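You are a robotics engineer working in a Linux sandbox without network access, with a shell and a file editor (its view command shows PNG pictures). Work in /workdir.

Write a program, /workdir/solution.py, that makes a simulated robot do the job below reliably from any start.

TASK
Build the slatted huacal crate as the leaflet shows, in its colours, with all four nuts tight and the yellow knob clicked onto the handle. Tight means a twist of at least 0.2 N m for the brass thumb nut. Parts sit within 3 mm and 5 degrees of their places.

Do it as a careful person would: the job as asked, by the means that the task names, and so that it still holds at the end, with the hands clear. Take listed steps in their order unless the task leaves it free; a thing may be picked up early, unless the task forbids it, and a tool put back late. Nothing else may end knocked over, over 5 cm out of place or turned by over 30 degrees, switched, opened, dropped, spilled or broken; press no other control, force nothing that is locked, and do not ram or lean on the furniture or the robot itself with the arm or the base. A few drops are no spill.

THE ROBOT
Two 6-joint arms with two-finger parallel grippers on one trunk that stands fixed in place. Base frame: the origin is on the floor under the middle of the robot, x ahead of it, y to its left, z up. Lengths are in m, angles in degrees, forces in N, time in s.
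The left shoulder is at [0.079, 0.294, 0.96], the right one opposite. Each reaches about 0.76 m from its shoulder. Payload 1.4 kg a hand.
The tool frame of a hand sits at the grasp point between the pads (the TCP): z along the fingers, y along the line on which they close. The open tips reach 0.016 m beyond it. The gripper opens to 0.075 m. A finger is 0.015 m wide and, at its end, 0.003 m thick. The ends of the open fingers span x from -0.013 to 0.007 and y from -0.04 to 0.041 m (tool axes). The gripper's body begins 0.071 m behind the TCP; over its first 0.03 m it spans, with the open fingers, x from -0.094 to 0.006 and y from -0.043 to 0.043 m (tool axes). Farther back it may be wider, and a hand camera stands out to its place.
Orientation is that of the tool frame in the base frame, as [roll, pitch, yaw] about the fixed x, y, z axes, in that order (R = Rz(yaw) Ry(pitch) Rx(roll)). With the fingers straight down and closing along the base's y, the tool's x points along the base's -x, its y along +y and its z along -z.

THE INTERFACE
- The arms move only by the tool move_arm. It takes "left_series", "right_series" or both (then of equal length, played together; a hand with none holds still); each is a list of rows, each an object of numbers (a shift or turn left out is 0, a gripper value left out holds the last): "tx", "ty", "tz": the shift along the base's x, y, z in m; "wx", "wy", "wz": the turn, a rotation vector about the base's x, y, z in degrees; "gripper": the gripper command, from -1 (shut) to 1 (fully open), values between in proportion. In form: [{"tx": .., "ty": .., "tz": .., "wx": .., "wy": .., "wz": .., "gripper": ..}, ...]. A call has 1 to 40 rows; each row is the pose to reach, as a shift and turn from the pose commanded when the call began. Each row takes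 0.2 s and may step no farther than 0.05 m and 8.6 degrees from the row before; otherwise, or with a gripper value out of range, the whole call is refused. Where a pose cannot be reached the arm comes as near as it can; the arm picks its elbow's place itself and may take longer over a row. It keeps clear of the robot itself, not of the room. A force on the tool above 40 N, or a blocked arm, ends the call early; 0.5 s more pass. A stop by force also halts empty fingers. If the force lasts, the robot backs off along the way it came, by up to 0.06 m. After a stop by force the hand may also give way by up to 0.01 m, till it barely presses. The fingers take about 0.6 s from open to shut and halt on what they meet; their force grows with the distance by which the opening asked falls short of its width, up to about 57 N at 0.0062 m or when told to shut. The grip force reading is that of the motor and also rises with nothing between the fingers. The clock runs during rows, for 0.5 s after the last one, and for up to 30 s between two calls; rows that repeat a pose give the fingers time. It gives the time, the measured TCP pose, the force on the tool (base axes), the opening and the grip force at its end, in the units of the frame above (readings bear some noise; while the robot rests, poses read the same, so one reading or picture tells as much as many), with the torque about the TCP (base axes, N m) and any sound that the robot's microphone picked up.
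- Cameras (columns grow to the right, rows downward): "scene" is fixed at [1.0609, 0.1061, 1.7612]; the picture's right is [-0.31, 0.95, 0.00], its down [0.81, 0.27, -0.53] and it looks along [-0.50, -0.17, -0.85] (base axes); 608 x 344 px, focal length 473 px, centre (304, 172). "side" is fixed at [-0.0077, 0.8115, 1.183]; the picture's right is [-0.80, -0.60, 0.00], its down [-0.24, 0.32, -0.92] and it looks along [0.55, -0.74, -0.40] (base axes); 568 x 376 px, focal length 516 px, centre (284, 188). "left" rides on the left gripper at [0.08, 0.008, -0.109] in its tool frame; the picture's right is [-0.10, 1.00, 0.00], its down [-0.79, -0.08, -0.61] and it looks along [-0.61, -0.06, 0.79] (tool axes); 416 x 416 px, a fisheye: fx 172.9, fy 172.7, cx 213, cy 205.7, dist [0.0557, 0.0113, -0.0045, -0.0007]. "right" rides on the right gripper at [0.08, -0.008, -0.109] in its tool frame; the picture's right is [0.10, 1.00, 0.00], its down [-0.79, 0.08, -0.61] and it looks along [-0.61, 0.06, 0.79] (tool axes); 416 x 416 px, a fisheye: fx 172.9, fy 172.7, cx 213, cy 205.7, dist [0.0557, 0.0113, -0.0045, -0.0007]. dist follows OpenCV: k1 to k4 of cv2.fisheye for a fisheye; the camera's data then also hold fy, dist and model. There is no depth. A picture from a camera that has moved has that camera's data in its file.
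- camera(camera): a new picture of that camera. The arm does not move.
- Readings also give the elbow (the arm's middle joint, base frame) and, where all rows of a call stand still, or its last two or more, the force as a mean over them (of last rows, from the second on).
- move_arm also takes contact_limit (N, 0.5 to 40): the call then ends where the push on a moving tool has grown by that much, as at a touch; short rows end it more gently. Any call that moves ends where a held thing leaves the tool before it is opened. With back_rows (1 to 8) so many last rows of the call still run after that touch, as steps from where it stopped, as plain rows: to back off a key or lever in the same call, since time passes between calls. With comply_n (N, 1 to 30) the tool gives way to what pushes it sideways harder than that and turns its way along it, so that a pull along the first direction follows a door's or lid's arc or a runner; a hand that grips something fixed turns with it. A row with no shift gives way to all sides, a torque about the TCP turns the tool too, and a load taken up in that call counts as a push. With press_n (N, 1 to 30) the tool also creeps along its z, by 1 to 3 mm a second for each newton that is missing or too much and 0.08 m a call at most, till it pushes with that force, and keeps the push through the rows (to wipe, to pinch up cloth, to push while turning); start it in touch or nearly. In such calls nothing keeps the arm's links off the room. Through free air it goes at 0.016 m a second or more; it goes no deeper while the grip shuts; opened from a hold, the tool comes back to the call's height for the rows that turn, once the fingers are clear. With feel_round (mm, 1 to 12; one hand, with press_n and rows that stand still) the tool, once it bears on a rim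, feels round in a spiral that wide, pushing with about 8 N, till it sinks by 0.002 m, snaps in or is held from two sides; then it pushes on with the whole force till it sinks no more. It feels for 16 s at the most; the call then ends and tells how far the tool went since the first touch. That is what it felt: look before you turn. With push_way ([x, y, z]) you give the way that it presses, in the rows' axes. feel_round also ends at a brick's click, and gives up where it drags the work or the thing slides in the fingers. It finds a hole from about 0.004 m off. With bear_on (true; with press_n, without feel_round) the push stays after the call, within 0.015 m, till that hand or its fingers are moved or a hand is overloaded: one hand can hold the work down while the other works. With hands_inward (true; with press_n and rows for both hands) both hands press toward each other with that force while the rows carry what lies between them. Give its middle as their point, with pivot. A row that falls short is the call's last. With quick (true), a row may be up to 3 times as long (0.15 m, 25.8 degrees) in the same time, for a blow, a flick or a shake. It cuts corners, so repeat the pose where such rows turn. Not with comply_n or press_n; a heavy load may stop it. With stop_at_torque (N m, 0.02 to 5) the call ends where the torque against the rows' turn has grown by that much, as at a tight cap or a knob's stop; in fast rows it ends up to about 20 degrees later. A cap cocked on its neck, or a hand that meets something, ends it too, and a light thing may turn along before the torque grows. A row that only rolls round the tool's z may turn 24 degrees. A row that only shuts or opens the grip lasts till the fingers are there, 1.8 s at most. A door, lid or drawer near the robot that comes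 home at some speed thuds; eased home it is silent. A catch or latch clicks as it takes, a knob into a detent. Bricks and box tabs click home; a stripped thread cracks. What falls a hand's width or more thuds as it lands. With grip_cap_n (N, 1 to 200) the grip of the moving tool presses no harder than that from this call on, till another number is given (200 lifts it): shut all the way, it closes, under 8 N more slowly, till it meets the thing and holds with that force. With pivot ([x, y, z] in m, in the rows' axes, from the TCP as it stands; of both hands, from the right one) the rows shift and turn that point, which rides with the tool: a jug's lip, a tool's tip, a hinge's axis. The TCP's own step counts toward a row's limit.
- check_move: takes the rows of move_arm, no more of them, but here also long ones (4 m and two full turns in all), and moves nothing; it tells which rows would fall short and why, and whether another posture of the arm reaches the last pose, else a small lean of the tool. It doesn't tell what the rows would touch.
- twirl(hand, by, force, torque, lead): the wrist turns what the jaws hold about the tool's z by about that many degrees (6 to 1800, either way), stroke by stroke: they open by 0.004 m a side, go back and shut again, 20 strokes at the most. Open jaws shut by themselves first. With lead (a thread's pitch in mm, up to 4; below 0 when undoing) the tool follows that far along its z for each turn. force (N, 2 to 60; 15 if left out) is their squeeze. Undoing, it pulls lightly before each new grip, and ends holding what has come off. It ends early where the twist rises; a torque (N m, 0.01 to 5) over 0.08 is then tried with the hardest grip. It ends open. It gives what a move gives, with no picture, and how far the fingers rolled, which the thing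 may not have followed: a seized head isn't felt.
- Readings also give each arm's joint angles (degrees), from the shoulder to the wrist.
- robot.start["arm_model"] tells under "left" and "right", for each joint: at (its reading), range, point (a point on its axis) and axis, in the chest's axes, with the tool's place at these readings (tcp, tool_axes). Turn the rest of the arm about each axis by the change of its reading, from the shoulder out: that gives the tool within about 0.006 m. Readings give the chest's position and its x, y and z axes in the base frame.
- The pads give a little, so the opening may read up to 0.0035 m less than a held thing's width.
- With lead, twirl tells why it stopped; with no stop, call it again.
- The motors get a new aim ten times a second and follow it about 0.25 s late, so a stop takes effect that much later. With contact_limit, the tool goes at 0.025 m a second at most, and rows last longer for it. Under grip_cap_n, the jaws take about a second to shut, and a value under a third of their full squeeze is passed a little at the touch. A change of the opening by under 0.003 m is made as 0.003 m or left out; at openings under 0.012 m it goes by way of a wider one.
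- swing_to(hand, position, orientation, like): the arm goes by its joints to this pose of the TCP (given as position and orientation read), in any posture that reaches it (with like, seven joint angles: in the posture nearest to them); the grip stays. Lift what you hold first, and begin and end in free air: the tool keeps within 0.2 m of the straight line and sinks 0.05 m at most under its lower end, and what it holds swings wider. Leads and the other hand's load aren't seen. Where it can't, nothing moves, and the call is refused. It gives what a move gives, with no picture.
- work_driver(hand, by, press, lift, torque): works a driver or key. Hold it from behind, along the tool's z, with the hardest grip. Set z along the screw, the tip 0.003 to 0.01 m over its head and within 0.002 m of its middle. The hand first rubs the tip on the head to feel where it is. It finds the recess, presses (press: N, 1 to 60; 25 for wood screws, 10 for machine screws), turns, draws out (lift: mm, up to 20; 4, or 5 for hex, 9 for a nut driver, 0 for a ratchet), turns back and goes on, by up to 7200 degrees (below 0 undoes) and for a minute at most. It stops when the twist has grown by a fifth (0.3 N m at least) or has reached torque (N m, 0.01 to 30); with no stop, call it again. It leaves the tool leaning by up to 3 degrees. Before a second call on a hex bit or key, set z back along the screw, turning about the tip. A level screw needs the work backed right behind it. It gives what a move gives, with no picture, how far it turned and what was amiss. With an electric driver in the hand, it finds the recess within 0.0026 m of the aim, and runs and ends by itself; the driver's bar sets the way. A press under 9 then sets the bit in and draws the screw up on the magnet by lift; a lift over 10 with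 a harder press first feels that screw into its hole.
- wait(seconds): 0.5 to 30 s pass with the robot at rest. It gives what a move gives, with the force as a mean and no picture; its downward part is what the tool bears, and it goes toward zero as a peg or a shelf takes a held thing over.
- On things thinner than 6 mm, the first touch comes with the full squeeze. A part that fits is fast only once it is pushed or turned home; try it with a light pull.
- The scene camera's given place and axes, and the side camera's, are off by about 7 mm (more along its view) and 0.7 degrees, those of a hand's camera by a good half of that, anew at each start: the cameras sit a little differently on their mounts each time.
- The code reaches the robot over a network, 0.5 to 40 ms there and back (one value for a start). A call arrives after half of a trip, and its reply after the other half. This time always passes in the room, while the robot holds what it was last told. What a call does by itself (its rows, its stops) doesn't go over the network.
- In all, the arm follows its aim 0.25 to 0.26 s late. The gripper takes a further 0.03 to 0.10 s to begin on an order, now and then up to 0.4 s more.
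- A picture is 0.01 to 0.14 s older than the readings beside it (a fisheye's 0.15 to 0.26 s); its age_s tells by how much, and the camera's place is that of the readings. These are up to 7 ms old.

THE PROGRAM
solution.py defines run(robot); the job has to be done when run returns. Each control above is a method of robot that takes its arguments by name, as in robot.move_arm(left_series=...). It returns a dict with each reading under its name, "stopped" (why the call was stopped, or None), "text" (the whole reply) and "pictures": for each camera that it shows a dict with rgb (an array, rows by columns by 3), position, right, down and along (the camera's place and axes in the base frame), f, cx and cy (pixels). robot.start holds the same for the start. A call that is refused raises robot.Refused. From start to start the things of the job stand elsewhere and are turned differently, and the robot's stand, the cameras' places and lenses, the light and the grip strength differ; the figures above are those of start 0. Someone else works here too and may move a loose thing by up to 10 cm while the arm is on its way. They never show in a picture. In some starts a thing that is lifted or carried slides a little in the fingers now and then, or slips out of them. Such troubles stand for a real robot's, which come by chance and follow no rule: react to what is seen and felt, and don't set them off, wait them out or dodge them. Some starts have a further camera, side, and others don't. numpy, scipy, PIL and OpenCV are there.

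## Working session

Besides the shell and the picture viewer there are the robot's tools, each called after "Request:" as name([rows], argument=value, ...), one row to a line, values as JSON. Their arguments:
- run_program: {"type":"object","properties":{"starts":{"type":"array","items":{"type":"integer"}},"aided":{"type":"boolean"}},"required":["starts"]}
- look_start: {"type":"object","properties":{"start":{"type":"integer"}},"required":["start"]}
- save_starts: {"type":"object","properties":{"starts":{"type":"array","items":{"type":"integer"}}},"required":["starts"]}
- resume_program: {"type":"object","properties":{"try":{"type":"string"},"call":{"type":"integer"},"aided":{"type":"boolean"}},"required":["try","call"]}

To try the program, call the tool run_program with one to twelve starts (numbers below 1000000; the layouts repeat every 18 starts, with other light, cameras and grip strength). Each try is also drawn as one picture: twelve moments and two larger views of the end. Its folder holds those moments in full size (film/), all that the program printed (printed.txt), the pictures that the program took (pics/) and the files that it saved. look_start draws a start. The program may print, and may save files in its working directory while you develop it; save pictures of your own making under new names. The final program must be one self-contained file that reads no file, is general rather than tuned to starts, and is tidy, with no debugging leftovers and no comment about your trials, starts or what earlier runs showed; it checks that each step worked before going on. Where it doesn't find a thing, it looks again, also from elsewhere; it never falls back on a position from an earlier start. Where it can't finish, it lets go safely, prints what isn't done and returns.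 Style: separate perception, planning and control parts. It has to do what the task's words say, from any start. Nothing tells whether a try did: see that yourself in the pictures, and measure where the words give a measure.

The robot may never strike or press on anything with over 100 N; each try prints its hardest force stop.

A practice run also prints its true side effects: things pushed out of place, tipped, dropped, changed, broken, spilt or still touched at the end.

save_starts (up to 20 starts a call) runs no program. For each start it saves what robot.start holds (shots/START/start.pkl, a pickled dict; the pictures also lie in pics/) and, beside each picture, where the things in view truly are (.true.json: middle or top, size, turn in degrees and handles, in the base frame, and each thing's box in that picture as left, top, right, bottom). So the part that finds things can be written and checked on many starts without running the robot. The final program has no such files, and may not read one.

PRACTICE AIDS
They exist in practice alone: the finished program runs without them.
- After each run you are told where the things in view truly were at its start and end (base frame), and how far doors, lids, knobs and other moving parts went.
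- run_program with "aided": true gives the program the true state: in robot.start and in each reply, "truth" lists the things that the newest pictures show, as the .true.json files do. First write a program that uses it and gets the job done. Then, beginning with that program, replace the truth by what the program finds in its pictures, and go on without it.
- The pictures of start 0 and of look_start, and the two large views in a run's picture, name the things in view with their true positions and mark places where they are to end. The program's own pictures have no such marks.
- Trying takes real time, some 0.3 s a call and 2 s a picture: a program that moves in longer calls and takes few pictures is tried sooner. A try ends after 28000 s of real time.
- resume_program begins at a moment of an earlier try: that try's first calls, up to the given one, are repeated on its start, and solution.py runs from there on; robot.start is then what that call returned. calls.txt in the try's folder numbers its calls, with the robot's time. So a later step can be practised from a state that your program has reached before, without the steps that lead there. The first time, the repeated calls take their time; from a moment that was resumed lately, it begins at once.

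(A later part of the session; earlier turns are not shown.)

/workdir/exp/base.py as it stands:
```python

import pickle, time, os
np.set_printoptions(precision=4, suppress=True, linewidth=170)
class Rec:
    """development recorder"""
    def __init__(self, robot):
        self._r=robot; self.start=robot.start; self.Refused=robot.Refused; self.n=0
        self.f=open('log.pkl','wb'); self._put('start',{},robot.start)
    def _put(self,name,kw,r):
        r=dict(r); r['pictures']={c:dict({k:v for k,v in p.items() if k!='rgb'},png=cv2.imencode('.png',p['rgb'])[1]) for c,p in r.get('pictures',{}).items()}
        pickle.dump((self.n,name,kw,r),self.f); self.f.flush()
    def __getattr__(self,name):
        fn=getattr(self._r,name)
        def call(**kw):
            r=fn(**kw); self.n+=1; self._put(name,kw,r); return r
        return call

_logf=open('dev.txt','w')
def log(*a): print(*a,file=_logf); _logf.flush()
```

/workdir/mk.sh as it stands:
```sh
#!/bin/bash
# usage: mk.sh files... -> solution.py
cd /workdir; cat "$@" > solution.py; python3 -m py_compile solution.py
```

```bash
cd /workdir; wc -l src/*; cat bld.sh; ls bench; ls runs | tail -20; cat tmp/bench.py
```

```text
   102 src/a_geometry.py
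    98 src/b_kinematics.py
   191 src/c_parts.py
   369 src/d_vision.py
   232 src/e_detect.py
   334 src/f_world.py
   508 src/g_plan.py
   157 src/h_control.py
   520 src/i_skills.py
   325 src/j_job.py
  2836 total
#!/bin/bash
cd /workdir; ./mk.sh src/[a-j]_*.py exp/base.py exp/run2.py exp/${1:-e13}.py
023_start10
023_start12
023_start13
023_start16
023_start17
023_start2
023_start3
023_start5
023_start7
024_start17
024_start2
025_start21
025_start23
025_start35
027_start36
027_start37
027_start40
027_start42
027_start44
027_start45
027_start46
027_start47
027_start48
027_start49
027_start50
027_start51
030_start54
030_start64
030_start66
sv
029_start13
029_start16
029_start17
029_start2
029_start3
029_start5
029_start7
029_start9
030_start54
030_start56
030_start57
030_start59
030_start60
030_start61
030_start62
030_start64
030_start65
030_start66
030_start70
030_start71
exec(open('/workdir/tmp/dev.py').read())
def log(*a): pass
class Run:
    def __init__(s,run):
        s.run=run; s.looks=pickle.load(open(f'/workdir/bench/{run}/looks.pkl','rb')); s.pics={}; s.truth={}
        f=open(f'/workdir/runs/{run}/log.pkl','rb')
        while True:
            try: n,name,kw,r=pickle.load(f)
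            except EOFError: break
            if name=='camera': s.pics[n]=r['pictures']; s.truth[n]=r.get('truth')
    def camera(s,camera):
        p=dict(s.pics[s.n][camera]); p['rgb']=cv2.imdecode(p['png'],1); return {'pictures':{camera:p}}
    def at(s,n): return next(l for l in s.looks if l['n']==n)
    def setup(s,l):
        sc=Scene([Body(k,T.copy()) for k,T in l['bodies']],None,None)
        for k,T in l['parts']: sc.crate.add(k,shifted(T,(DECK_TOP-.015)*UP*s.run.startswith('023')))
        h=Hand.__new__(Hand); h.robot,h.side,h.model=s,l['side'],ArmModel(l['side']); h.model.set_errors(l['errors']); h.model.drift=l['drift'].copy()
        h.mount,h.reading=l['mount'],l['reading']; h.load=[(sc.bodies[i],T.copy()) for i,T in l['load']]; s.n=l['n']; h.carry(h.load)
        return sc,h,(sc.bodies[l['focus']] if l['focus'] is not None else None)
    def series(s,name):
        out=[]; last=None
        for l in s.looks:
            if name in l['chain'] and l['load']:
                if l['chain'][1]==name or last is None: out.append([])
                out[-1].append(l); last=l
            else: last=None
        return out
    def things(s,n,name): return [t for t in s.truth[n] if t['name'].startswith(name)]
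STARTS=(2,3,5,7,10,12,13,16,17)
```

```bash
cd /workdir; cat src/e_detect.py
```

```text
# --------------------------------------------------------------------------------------
# Perception: finding parts by their colours
# --------------------------------------------------------------------------------------

# A typical colour, and the spread of log(R/G), log(B/G) and log(brightness) about it.
TINT = {'table': ((98, 128, 121), (0.07, 0.05, 0.3)), 'wood': ((208, 184, 124), (0.06, 0.08, 0.19)),
        'red': ((198, 76, 73), (0.24, 0.1, 0.24)), 'white': ((236, 246, 236), (0.06, 0.06, 0.16)),
        'green': ((84, 166, 92), (0.13, 0.15, 0.24)), 'blue': ((37, 64, 106), (0.12, 0.14, 0.45)),
        'rod': ((126, 88, 58), (0.09, 0.1, 0.28)), 'yellow': ((152, 131, 46), (0.1, 0.25, 0.45))}
CELL = 0.003


@functools.lru_cache(1)
def tint_shares(view):
    """For each tint, how far each pixel belongs to it."""
    def features(rgb):
        c = np.log(rgb + np.float32(8))
        return c[..., 0] - c[..., 1], c[..., 2] - c[..., 1], np.log(rgb.sum(-1) / 3 + 1)

    seen, likeness = features(view.rgb), {}
    for name, (colour, spreads) in TINT.items():
        plain, bright = (features(np.minimum(np.float32(colour) * k, view.ceiling)) for k in (1.0, 1.25))
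        lows, highs = np.minimum(plain, bright), np.maximum(plain, bright)
        highs[2] = plain[2]
        likeness[name] = np.exp(-0.5 * sum(((f - np.clip(f, low, high)) / np.float32(spread)) ** 2
                                           for f, low, high, spread in zip(seen, lows, highs, spreads)))
    total = sum(likeness.values()) + np.float32(0.004)
    return {name: value / total for name, value in likeness.items()}


def grid(xs, ys):
    return [(x, y) for x in xs for y in ys]


def stencil(kind):
    """A lying part's tint and height, points that should show that tint, and points around that should not."""
    if kind == 'floor':
        x, y = POST_X + DECK_RIM, POST_Y + DECK_RIM
        inside = grid(np.linspace(0.01 - x, x - 0.01, 8), np.linspace(0.01 - y, y - 0.01, 5))
        outside = grid(np.linspace(-x, x, 8), (y + 0.012, -y - 0.012)) + grid((x + 0.012, -x - 0.012), np.linspace(-y, y, 6))
        return 'wood', DECK_TOP, inside, outside
    if kind in ROUND:
        ring = np.array([(math.cos(a), math.sin(a)) for a in np.arange(10) * math.pi / 5])
        return 'yellow', NUT_H, 0.008 * ring, 0.024 * ring
    if kind == 'rod':
        end = ROD_L / 2 - 0.007
        inside = grid(np.linspace(-end, end, 14), (0,)) + grid((-end,), (0.007, -0.007))
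        outside = grid(np.linspace(0.03 - end, end - 0.04, 6), (0.016, -0.016)) + grid((end, end - 0.01), (0.011, -0.011))
        return 'rod', ROD_Z + 0.002, inside, outside + grid((end + 0.018, -end - 0.022), (0, 0))
    if kind == 'rest':
        end = REST_L / 2 - 0.008
        outside = grid(np.linspace(-end, end, 6), (0.03, -0.03)) + grid((end + 0.022, -end - 0.022), (0.014, -0.014))
        return 'wood', 0.008, grid(np.linspace(-end, end, 10), (0.014, -0.014)), outside
    half = POST_Y if kind in ('short', 'blue') else POST_X
    inside = grid(np.linspace(0.01 - half, half - 0.01, 10), (0.004, -0.004)) + grid((half + 0.007, -half - 0.007), (0.005, -0.005))
    sides = (half, half - 0.015, 0.015 - half, -half) if kind == 'blue' else np.linspace(-half, half, 6)
    outside = grid(sides, (0.021, -0.021)) + grid((half + 0.024, -half - 0.024), (0.005, 0, -0.005))
    return 'wood' if kind == 'short' else kind, SLAT_H, inside, outside


def sightings(view, kind, reach, least=0.45):
    """Rough poses, best first, at which the picture looks like a part of this kind on the table."""
    tint, height, inside, outside = stencil(kind)
    xs, ys = (a[np.abs(a - c) < reach + 0.13]
              for a, c in zip((np.arange(0.05, 0.98, CELL), np.arange(-0.92, 0.92, CELL)), view.pose[:2, 3]))
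    x, y = np.meshgrid(xs, ys, indexing='ij')
    uv = view.pixels(np.stack([x, y, np.full(x.shape, TABLE_Z + height)], -1))
    seen = view.sees(uv).astype(np.float32)
    share = view.sample(uv, tint_shares(view)[tint]) * seen
    near = np.hypot(x - view.pose[0, 3], y - view.pose[1, 3]) < reach
    size, stride = (25, 3) if kind == 'floor' else (11, 2) if kind == 'rest' else (5, 1)
    chosen = near & (cv2.blur(share, (size, size)) > (0.3 if kind in ('rod', 'rest') else 0.45))
    centres = np.argwhere(chosen)
    centres = centres[(centres % stride == 0).all(1) & (centres.sum(1) % 2 == 0)]
    if not len(centres):
        return []
    pad = 50
    share, unseen = np.pad(share, pad), np.pad(1 - seen, pad, constant_values=1)
    spoil, width = (1.2 * share + 0.4 * unseen).ravel(), share.shape[1]
    yaws = np.radians(np.arange(0, 1 if kind in ROUND else 360 if kind == 'rod' else 180, 5))
    places = (centres + pad) @ (width, 1)
    scores = np.zeros((len(yaws), len(centres)))
    for row, yaw in zip(scores, yaws):
        a, b = (np.rint(np.array(p) @ rot_z(yaw)[:2, :2].T / CELL).astype(int) @ (width, 1) for p in (inside, outside))
        row[:] = (share.ravel()[places + a[:, None]] + 0.3 * unseen.ravel()[places + a[:, None]]).mean(0)
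        hopeful = row > least
        row[hopeful] -= spoil[places[hopeful] + b[:, None]].mean(0)
    best, found = scores.max(0), []
    room = (0.1, 0.1) if kind == 'floor' else (0.018, 0.018) if kind in ROUND else (0.06, 0.016)
    while best.max() > least and len(found) < KIT[kind] + 4:
        k = best.argmax()
        T = pose((xs[centres[k, 0]], ys[centres[k, 1]], TABLE_Z), rot_z(yaws[scores[:, k].argmax()]))
        found.append(T)
        best[(np.abs((centres - centres[k]) * CELL @ T[:2, :2]) < room).all(1)] = 0
    return found


def looks_right(view, body, others):
    """Whether the body shows its own colour, its holes are dark and, lying loose, it has the table around it."""
    tint, height, inside, outside = stencil(body.kind)
    eye = view.pose[:3, 3]

    def visible(points, owner):
        uv = view.pixels(apply(body.pose, points))
        return uv[view.sees(uv) & (cast(eye, view.rays(uv), [body] + others)[3] == owner)]

    def level(points, z):
        return np.column_stack([points, np.full(len(points), z)])

    def mean(uv, image, default):
        return view.sample(uv, image).mean() if len(uv) else default

    shares, luma = tint_shares(view), view.rgb @ LUMA
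    own = visible(level(inside, height), 0)
    if len(own) < 0.4 * len(inside) or mean(own, shares[tint], 0) < 0.5:
        return False
    if mean(visible(level(1.15 * np.array(outside), 0), -1), shares['table'], 1) < 0.35:
        return False
    holes = [centre for centre, axis, _ in body.shape.holes if axis[2] > 0]
    if body.kind == 'knob' and not body.tipped:
        return mean(visible([(0, 0, KNOB_H + KNOB_CAP_H)], 0), luma, 0) > 0.93 * mean(own, luma, 0)
    return not holes or mean(visible(holes, 0), luma, math.inf) < 0.88 * max(mean(own, luma, 0), 90 * (tint == 'blue'))


def overlap(a, b):
    """Whether two lying parts would take up the same room."""
    if {a.kind, b.kind} == {'rod', 'rest'}:
        return False
    for one, other in ((a, b), (b, a)):
        points = apply(inv(other.pose) @ one.pose, np.pad(stencil(one.kind)[2], ((0, 0), (0, 1))))
        if (np.abs(points[:, :2]) < np.abs(other.shape.edges[:, :2]).max(0)).all(1).mean() > 0.25:
            return True
    return False


def ways_to_lie(kind, T, eye):
    """A part that has fallen to about this pose, on each of its sides."""
    turns, ahead = 12 if kind in ROUND else 2, unit((T[:3, 3] - eye) * (1, 1, 0))
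    ways = [(0, 0), (2, 0)] + [(1, 2 * math.pi * k / turns) for k in range(turns)]
    return [Body(kind, shifted(T, shift * ahead) @ pose(rotation=rot_z(yaw)), tipped=tipped).may_slide(0.008, 0.3)
            for tipped, yaw in ways if not tipped or (kind, tipped) in FALLEN for shift in (-0.004, 0.002, 0.008)]


def find(view, kinds, known=(), reach=0.42, fallen=()):
    """The parts of these kinds that lie on the table in this view, apart from the known ones; fallen kinds on any side."""
    eye, rated = view.pose[:3, 3], []
    for kind in kinds:
        for T in sightings(view, kind, reach, 0.35 if kind in fallen else 0.45):
            if any(overlap(Body(kind, T), other) for other in known):
                continue
            if kind not in fallen:
                body = Body(kind, T).may_slide(0.008, 0.08)
                (matched,), (shown,) = fit(view, [body], reaches=(6, 3, 2, 1.5), others=known).agreement()
                rated += [(matched ** 3 / shown ** 2, body)] if matched > max(0.5 * shown, 12) else []
            elif kind not in ROUND or cast(eye, unit([T[:3, 3] + NUT_H * UP - eye]), known)[3][0] < 0:
                for body in ways_to_lie(kind, T, eye):
                    (matched,), (shown,) = fit(view, [body], reaches=(4, 3, 2, 1.5), others=known).agreement()
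                    rated += [(matched / (shown + 10), body)] if matched > max(0.4 * shown, 15) else []
    found = []
    for _, body in sorted(rated, key=lambda pair: -pair[0]):
        if not any(overlap(body, other) for other in found) and looks_right(view, body, found + list(known)):
            found.append(body)
    return found


def rough_slats(view):
    """The floor and the slats that a view clearly shows, free to follow its camera over the table."""
    found = []
    for kind in dict.fromkeys(('floor',) + LAYERS):
        for T in sightings(view, kind, 0.35, 0.6)[:KIT[kind]]:
            body = Body(kind, T).may_slide(0.05, 0.15)
            if not any(overlap(body, other) for other in found):
                found.append(body)
    return found


def hues(rgb):
    """The number of the table's or slats' colour that each colour is nearest to, whatever its brightness."""
    def chroma(c):
        c = np.log(np.asarray(c, np.float32) + 8)
        return c[..., ::2] - c[..., 1:2]

    known = chroma([TINT[name][0] for name in ('table', 'wood', 'red', 'white', 'green', 'blue')])
    return ((chroma(rgb)[..., None, :] - known) ** 2).sum(-1).argmin(-1)


def hue_scores(view, body, steps):
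    """How well the body and the table round it show their colours if it has slid by each of these steps (x, y, yaw)."""
    eye, corners = view.pose[:3, 3], body.shape.edges[:, :3]
    low, high = corners.min(0) - (0.025, 0.025, 0.01), corners.max(0) + (0.025, 0.025, 0)
    rays = unit(apply(body.pose, np.random.default_rng(0).uniform(low, high, (1200, 3))) - eye)
    depth, _, colour, _ = cast(eye, rays, [body])
    points = eye + depth[:, None] * rays - body.position
    near = norm(points[:, :2], axis=1) < body.shape.radius + 0.08
    points, expected = points[near], hues(colour[near])
    picture, scores = np.where(view.usable, hues(view.rgb), -1), []
    for part in np.array_split(steps, 1 + len(steps) // 400):
        xy = placed(part, points)
        uv = view.pixels(np.dstack([xy, np.broadcast_to(points[:, 2], xy.shape[:2])]) + body.position)
        column, row = np.moveaxis(np.clip(np.rint(uv).astype(int), 0, np.array(picture.shape[::-1]) - 1), -1, 0)
        seen = picture[row, column]
        scores.append(((seen == expected).sum(1) + 10) / ((seen >= 0).sum(1) + 30))
    return np.concatenate(scores)


def slide_steps(distance, count, angle, turns):
    shifts = np.linspace(-distance, distance, 2 * count + 1)
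    return np.stack(np.meshgrid(shifts, shifts, np.linspace(-angle, angle, 2 * turns + 1)), -1).reshape(-1, 3)


def slid(T, step):
    return displaced(T, np.array([step[0], step[1], 0, 0, 0, step[2]]))


def align_by_colour(view, body):
    """The edges of stacked slats all look alike, so their colours have to tell which one is which."""
    steps = slide_steps(0.012, 3, 0.04, 1)
    scores = hue_scores(view, body, steps)
    if scores.max() > scores[len(steps) // 2] + 0.025:
        log('      by colour', steps[scores.argmax()])  # dev
        body.pose = slid(body.pose, steps[scores.argmax()])


def relocate(view, body):
    """The pose, up to a hand's width and more from where it was, at which a body best shows its colours."""
    copy = Body(body.kind, body.pose, body.shape)
    for distance, angle, count in ((0.13, 0.45, 11), (0.03, 0.2, 5), (0.008, 0.06, 3)):
        steps = slide_steps(distance, count, angle, 3)
        copy.pose = slid(copy.pose, steps[(hue_scores(view, copy, steps) - 0.2 * norm(steps * (1, 1, 0.1), axis=1)).argmax()])
    return copy
```

```bash
cd /workdir; cat src/f_world.py
```

```text
# --------------------------------------------------------------------------------------
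# Perception: calibration and the map of the table
# --------------------------------------------------------------------------------------

MAP_CELL, MAP_CORNER, MAP_SIZE = 0.002, np.array([0.0, -0.9]), (480, 900)


def cells(points):
    """Rows and columns of the map under these points."""
    ij = np.rint((np.asarray(points)[..., :2] - MAP_CORNER) / MAP_CELL).astype(int)
    return np.clip(ij[..., 0], 0, MAP_SIZE[0] - 1), np.clip(ij[..., 1], 0, MAP_SIZE[1] - 1)


def disc(radius):
    n = round(radius / MAP_CELL)
    return (np.hypot(*np.mgrid[-n:n + 1, -n:n + 1]) < n + 0.5).astype(np.uint8)


def draw_heights(heights, body):
    """Raise a map of heights over the table to the body's top."""
    corners = np.array([(x, y, z) for x in (1, -1) for y in (1, -1) for z in (1, -1)])
    ring = np.arange(12) * math.pi / 6
    solids = [centre + half * corners for centre, half, _ in body.shape.boxes]
    for centre, axis, radius, half, *_ in body.shape.cylinders:
        u = np.roll(np.abs(axis), 1)
        rim = centre + radius * (np.outer(np.cos(ring), u) + np.outer(np.sin(ring), np.cross(axis, u)))
        solids.append(np.vstack([rim + half * axis, rim - half * axis]))
    for solid in solids:
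        points = apply(body.pose, solid)
        i, j = cells(points)
        window = heights[i.min():i.max() + 1, j.min():j.max() + 1]
        patch = np.zeros(window.shape, np.float32)
        outline = cv2.convexHull(np.column_stack([j - j.min(), i - i.min()]).astype(np.int32))
        np.maximum(window, cv2.fillConvexPoly(patch, outline, float(points[:, 2].max() - TABLE_Z)), out=window)
    return heights


def height_map(bodies):
    heights = np.zeros(MAP_SIZE, np.float32)
    for body in bodies:
        draw_heights(heights, body)
    return heights


class Shot:
    """A survey picture, the arm's joints when it was taken, and the parts found in it."""

    def __init__(self, hand):
        self.hand, self.joints, self.view, self.found = hand, hand.joints, hand.view(), []


class Calibration:
    """The errors of both arms, found from survey shots."""

    DOUBT = np.repeat([0.004, 0.006, 0.035], (3, 3, 6))
    PLAY = np.repeat([0.0007, 0.002], 3)

    def __init__(self, hands, shots):
        self.hands, self.shots = hands, shots
        self.doubt, self.play = np.tile(self.DOUBT, len(hands)), np.tile(self.PLAY, len(shots))
        self.errors = np.concatenate([hand.model.errors for hand in hands])

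    def cameras(self, errors):
        for hand, own in zip(self.hands, errors.reshape(len(self.hands), -1)):
            hand.model.set_errors(own.copy())
        return [shot.hand.model.tool(shot.joints) @ shot.hand.mount for shot in self.shots]

    def _solve(self, misfit):
        self.errors = least_squares(lambda e: np.r_[misfit(self.cameras(e)), e / self.doubt], self.errors,
                                    loss='soft_l1', x_scale=self.doubt, ftol=1e-3, max_nfev=20).x
        for shot, T in zip(self.shots, self.cameras(self.errors)):
            shot.view.pose = T

    def by_edges(self, shown, reaches):
        """From the edges of the given bodies in each shot."""
        def steps(starts, ends):
            return np.concatenate([own_step(A, B) for A, B in zip(starts, ends)])

        views = [shot.view for shot in self.shots]
        before = self.cameras(self.errors)
        moves = np.array([steps(before, self.cameras(self.errors + change)) for change in np.diag(self.doubt)])
        fit_views(views, shown, moves.T @ moves + np.diag(self.play ** 2), reaches)
        self._solve(lambda cameras: steps(cameras, [view.pose for view in views]) / self.play)

    def by_pairs(self, gate):
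        """From the places of parts that were found in two shots."""
        shots = self.shots
        pairs = [(i, j, a, b) for i, one in enumerate(shots) for j, other in enumerate(shots[:i])
                 for a in one.found for b in other.found if same_part(a, b, 0.12 if KIT[a.kind] == 1 else gate)]
        sighted = [(i, body) for i, shot in enumerate(shots) for body in shot.found]
        taken_by, bodies = [i for i, _ in sighted], [body for _, body in sighted]
        first, second = ([bodies.index(pair[k]) for pair in pairs] for k in (2, 3))
        before = np.array([shot.view.pose for shot in shots])
        rays = np.array([apply(inv(before[i]), body.position) for i, body in sighted])

        def places(cameras):
            T = np.array(cameras)[taken_by]
            d = np.einsum('nij,nj->ni', T[:, :3, :3], rays)
            return T[:, :3, 3] + d * (TABLE_Z - T[:, 2, 3:]) / d[:, 2:]

        def misfit(cameras):
            p = places(cameras)
            return np.r_[(p[first] - p[second])[:, :2].ravel() / 0.003, (np.array(cameras) - before)[:, 2].ravel() / 0.01]

        self._solve(misfit)
        for (i, body), place in zip(sighted, places([shot.view.pose for shot in shots])):
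            body.pose = pose(place, rot_z(yaw_of(shots[i].view.pose @ inv(before[i]) @ body.pose)))


def same_part(a, b, distance):
    turn = wrap(yaw_of(a.pose) - yaw_of(b.pose), math.pi)
    return a.kind == b.kind and norm(a.position - b.position) < distance and (a.kind in ROUND or abs(turn) < 0.2)


def merge_findings(shots, known=()):
    """One body for each part: the nearest sighting of those that most shots agree on."""
    sighted = sorted(((norm(body.position - shot.view.pose[:3, 3]), body) for shot in shots for body in shot.found),
                     key=lambda pair: pair[0])
    groups = []
    for distance, body in sighted:
        group = next((g for g in groups if same_part(g[0], body, 0.015)), None)
        if group is None:
            groups.append([body, 1 / distance])
        else:
            group[1] += 1 / distance
    bodies = list(known)
    for body, _ in sorted(groups, key=lambda g: (g[0].kind not in ('floor', 'rod'), -g[1])):
        if sum(b.kind == body.kind for b in bodies) < KIT[body.kind] and not any(overlap(body, b) for b in bodies):
            bodies.append(body)
    return bodies[len(known):]


def table_maps(views, bodies):
    """Where the table is, and where something stands on it that is no part of the kit."""
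    step = 3
    i, j = np.mgrid[:MAP_SIZE[0]:step, :MAP_SIZE[1]:step] + (step - 1) / 2
    points = np.stack([i * MAP_CELL + MAP_CORNER[0], j * MAP_CELL + MAP_CORNER[1], np.full(i.shape, TABLE_Z)], -1)
    bare = np.zeros(i.shape, np.uint8)
    for view in views:
        uv = view.pixels(points)
        near = norm(points - view.pose[:3, 3], axis=-1) < 0.55
        bare |= near & view.sees(uv) & (view.sample(uv, tint_shares(view)['table']) > 0.7)
    bare, wide = (cv2.resize(cv2.morphologyEx(bare, cv2.MORPH_OPEN, np.ones((size, size))), MAP_SIZE[::-1], interpolation=cv2.INTER_NEAREST)
                  for size in (3, 11))
    table = cv2.fillConvexPoly(np.zeros_like(bare), cv2.convexHull(cv2.findNonZero(wide)), 1)
    parts = cv2.dilate((height_map(bodies) > 0).astype(np.uint8), disc(0.012))
    return table > 0, cv2.morphologyEx(table & ~(bare | parts) & 1, cv2.MORPH_OPEN, disc(0.02)) > 0


# --------------------------------------------------------------------------------------
# Perception: keeping track of the parts
# --------------------------------------------------------------------------------------

POSTS = np.array([(x, y, 0.0) for x in (POST_X, -POST_X) for y in (POST_Y, -POST_Y)])
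HALF_TURN = pose(rotation=rot_z(math.pi))


def state_of(T):
    return np.array([T[0, 3], T[1, 3], yaw_of(T)])


def pose_of(state):
    return pose((state[0], state[1], TABLE_Z), rot_z(state[2]))


def slat_places(layer):
    """The two places of a layer's slats on the floor."""
    z = DECK_TOP + layer * SLAT_H
    if layer % 2:
        return [pose((0, y, z)) for y in (POST_Y, -POST_Y)]
    return [pose((x, 0, z), rot_z(math.pi / 2)) for x in (POST_X, -POST_X)]


def lies_on(rod, rest):
    if (rod.kind, rest.kind) != ('rod', 'rest'):
        return False
    offset = apply(inv(rest.pose), rod.position)
    return abs(offset[0]) < 0.05 and abs(offset[1]) < 0.008


class Crate(Body):
    """The floor with all that has been put on it."""

    def add(self, kind, place):
        self.parts.append((kind, place))
        self.shape = self.shape.joined(SHAPES[kind], place)

    def take_off(self, place, within):
        kept = [part for part in self.parts if norm(part[1][:3, 3] - place[:3, 3]) > within]
        self.parts, self.shape = [], SHAPES['floor']
        for part in kept:
            self.add(*part)

    def place_of(self, kind):
        return [place for own, place in self.parts if own == kind]

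    def free(self, places):
        return [T for T in places if all(norm(T[:3, 3] - taken[:3, 3]) > 0.005 for _, taken in self.parts)]


class Scene:
    """What is believed to be where, checked against every new picture."""

    def __init__(self, bodies, table, clutter):
        self.crate = Crate('floor', next(b.pose for b in bodies if b.kind == 'floor'))
        self.loose = [b for b in bodies if b.kind != 'floor']
        self.table, self.clutter, self.fallen = table, clutter, set()

    @property
    def bodies(self):
        return [self.crate] + self.loose

    def of_kind(self, kind):
        return [b for b in self.loose if b.kind == kind]

    def missing(self):
        kinds = [b.kind for b in self.bodies] + [kind for kind, _ in self.crate.parts]
        return [kind for kind in KIT if kinds.count(kind) < KIT[kind]]

    def lay(self, body):
        """Take a part to lie on the table; the rod lies lower and aslant unless it is on its rest."""
        body.pose = pose_of(state_of(body.pose))
        if body.kind == 'rod' and not any(lies_on(body, other) for other in self.loose):
            body.pose = shifted(body.pose @ swung((ROD_R - HEAD_R) * UP), (HEAD_R - ROD_Z) * UP)

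    def lose(self, body):
        """Forget where a part is; when it turns up again, it may lie on any side."""
        self.loose = [b for b in self.loose if b is not body]
        self.may_have_fallen(body.kind)

    def may_have_fallen(self, kind):
        if (kind, 1) in FALLEN:
            self.fallen.add(kind)

    def look(self, hand, focus=None):
        """Fix the hand's pose by the parts in view, and their poses and that of its load by the hand."""
        hand.forget_tilt()
        view = hand.view()
        expected, load = view.pose.copy(), [body for body, _ in hand.load]
        for _ in range(2):
            view.pose = expected.copy()
            near = [b for b in self.bodies if b not in load
                    and (b is focus or norm(b.position - expected[:3, 3]) < 0.3 + b.shape.radius)]
            doubtful = self._fit_all(view, near, load, focus)
            if not any([self._look_for(view, body, matched) for body, matched in doubtful]):
                break
        hand.correct(view.pose @ inv(expected))
        log('    look', hand.robot.n, (own_step(expected, view.pose)[:3] * 1e3).round(1), np.degrees(norm(own_step(expected, view.pose)[3:])).round(2), self.note)  # dev
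        if load and not load[0].tipped:
            self._look_at_load(hand, view, near)
        for body in find(view, self.missing(), self.bodies, 0.33, self.fallen):
            if body.kind in self.missing():
                body.unsure = body.kind in self.fallen and body.kind in ROUND and norm(body.position - expected[:3, 3]) > 0.23
                log('      found', body.kind, body.position, 'tipped', body.tipped, 'unsure', body.unsure)  # dev
                self.loose.append(body)
                self.lay(body)
        return view

    def _fit_all(self, view, bodies, load, focus):
        """Returns the bodies that fit badly. Round parts are too small to tell where the camera is."""
        free, reaches = (0.005, 0.05), (7, 4, 2.5, 1.5, 1.5)
        if any(body.kind == 'rod' for body in load[:1]):
            # From behind the rod, the crate shows too little of itself to tell a turn from a shift.
            free = (0.003, 0.003)
        elif focus is self.crate and focus.parts:
            align_by_colour(view, focus)
            reaches = reaches[1:]
        for body in bodies:
            body.may_slide(*(free if body in (focus, self.crate) else (0.001, 0.01)))
        doubtful = []
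        self.note = ''  # dev
        for is_round, camera_doubt in ((False, (0.002, 0.003)), (True, (0, 0))):
            group = [b for b in bodies if (b.kind in ROUND) == is_round]
            if group:
                others = load + [b for b in bodies if b not in group]
                for body, matched, shown in zip(group, *fit(view, group, camera_doubt, reaches, others).agreement()):
                    if shown >= 14 and matched < shown * (0.33 if body.parts else 0.75 if body is focus else 0.45):
                        doubtful.append((body, matched))
                    self.note += ' %s%s%d/%d' % ('*' * (body is focus), body.kind[:3], matched, shown) if body in (focus, self.crate) or body in dict(doubtful) else ''  # dev
        return doubtful

    def _look_at_load(self, hand, view, others):
        """The load may sit a little along the fingers from where it was gripped, or have slid or tipped between them."""
        body, hold = hand.load[0]
        others = others + [b for b, _ in hand.load[1:]]
        across, upright = np.abs(hold[1, :3]) > 0.7, np.array([False, False, True])

        def attempt(doubt, slide=(0.0, 0.0, 0.0), tip=0.0):
            body.pose, body.doubt = hand.tool @ pose(rotation=rot_y(tip)) @ hold @ pose(slide), doubt
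            edges = fit(view, [body], (0, 0), (6, 4, 2.5, 1.5, 1.5), others, Outline if body.kind == 'nut' else Edges)
            matched, shown = edges.agreement()
            return matched[0] / (shown[0] + 2), body.pose, matched[0], shown[0]

        tight = np.r_[np.where(across, 0.0005, np.where(upright, 0.0003, 0.002)), 0, 0, 0 if body.kind in ROUND else 0.008]
        loose = np.r_[np.where(across, 0.0005, 0.003), np.where(across, 0.05, 0.008) * (body.kind not in ROUND)]
        best = first = attempt(np.array([0.0005, 0.0007, 0.002, 0, 0.03, 0.008]) if body.kind == 'rod' else tight)
        if first[0] < 0.6:
            slides = [-depth * UP for depth in (0, 0.005, 0.01)] + [d * np.cross(across, UP) for d in (0.008, -0.008, 0.016, -0.016)]
            tips = () if body.kind in ROUND else (0.04, 0.08, 0.13) if body.kind == 'rod' else (0.1, 0.2)
            slipped = max([attempt(loose, slide) for slide in slides] + [attempt(loose, tip=way * tip) for tip in tips for way in (1, -1)],
                          key=lambda result: result[0])
            best = slipped if slipped[0] > max(0.65, first[0] + 0.2) else first
        log('      load %d/%d %d/%d' % (*first[2:], *best[2:]), (own_step(hand.tool @ hold, best[1])[:3] * 1e3).round(1), np.degrees(own_step(hand.tool @ hold, best[1])[3:]).round(1))  # dev
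        change = inv(hand.tool) @ best[1] @ inv(hold) if best[0] > 0.35 else np.eye(4)
        hand.carry([(b, change @ T) for b, T in hand.load])

    def _look_for(self, view, body, matched):
        """A part doesn't look as it should: True if it turns out to have been moved, or to be gone from there."""
        others = [b for b in self.bodies if b is not body]
        if body.parts:
            found, needed = [relocate(view, body).may_slide(0.008, 0.08)], 1.4 * matched + 15
            fit(view, found, reaches=(7, 4), others=others)
        else:
            found, needed = [] if body.tipped else find(view, [body.kind], others, 0.35), 1.15 * matched
        found = [b for b in found if fit(view, [b], reaches=(2, 1.5), others=others).agreement()[0][0] > needed]
        if found:
            log('      refound', body.kind, body.position, [b.position for b in found])  # dev
            T = min(found, key=lambda b: norm(b.position - body.position)).pose
            body.pose = T if body.kind == 'rod' or T[:3, 0] @ body.pose[:3, 0] > 0 else T @ HALF_TURN
            self.lay(body)
        elif body is not self.crate and bare_share(view, body, others) > 0.4:
            self.loose.remove(body)
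            log('      gone', body.kind, body.position)  # dev
        return bool(found) or body not in self.bodies


def bare_share(view, body, others):
    """How much of where the body would be seen shows the table instead."""
    _, height, inside, _ = stencil(body.kind)
    uv = view.pixels(apply(body.pose, np.column_stack([inside, np.full(len(inside), height)])))
    uv = uv[view.sees(uv) & (cast(view.pose[:3, 3], view.rays(uv), [body] + others)[3] == 0)]
    return view.sample(uv, tint_shares(view)['table']).mean() if len(uv) > 3 else math.nan
```

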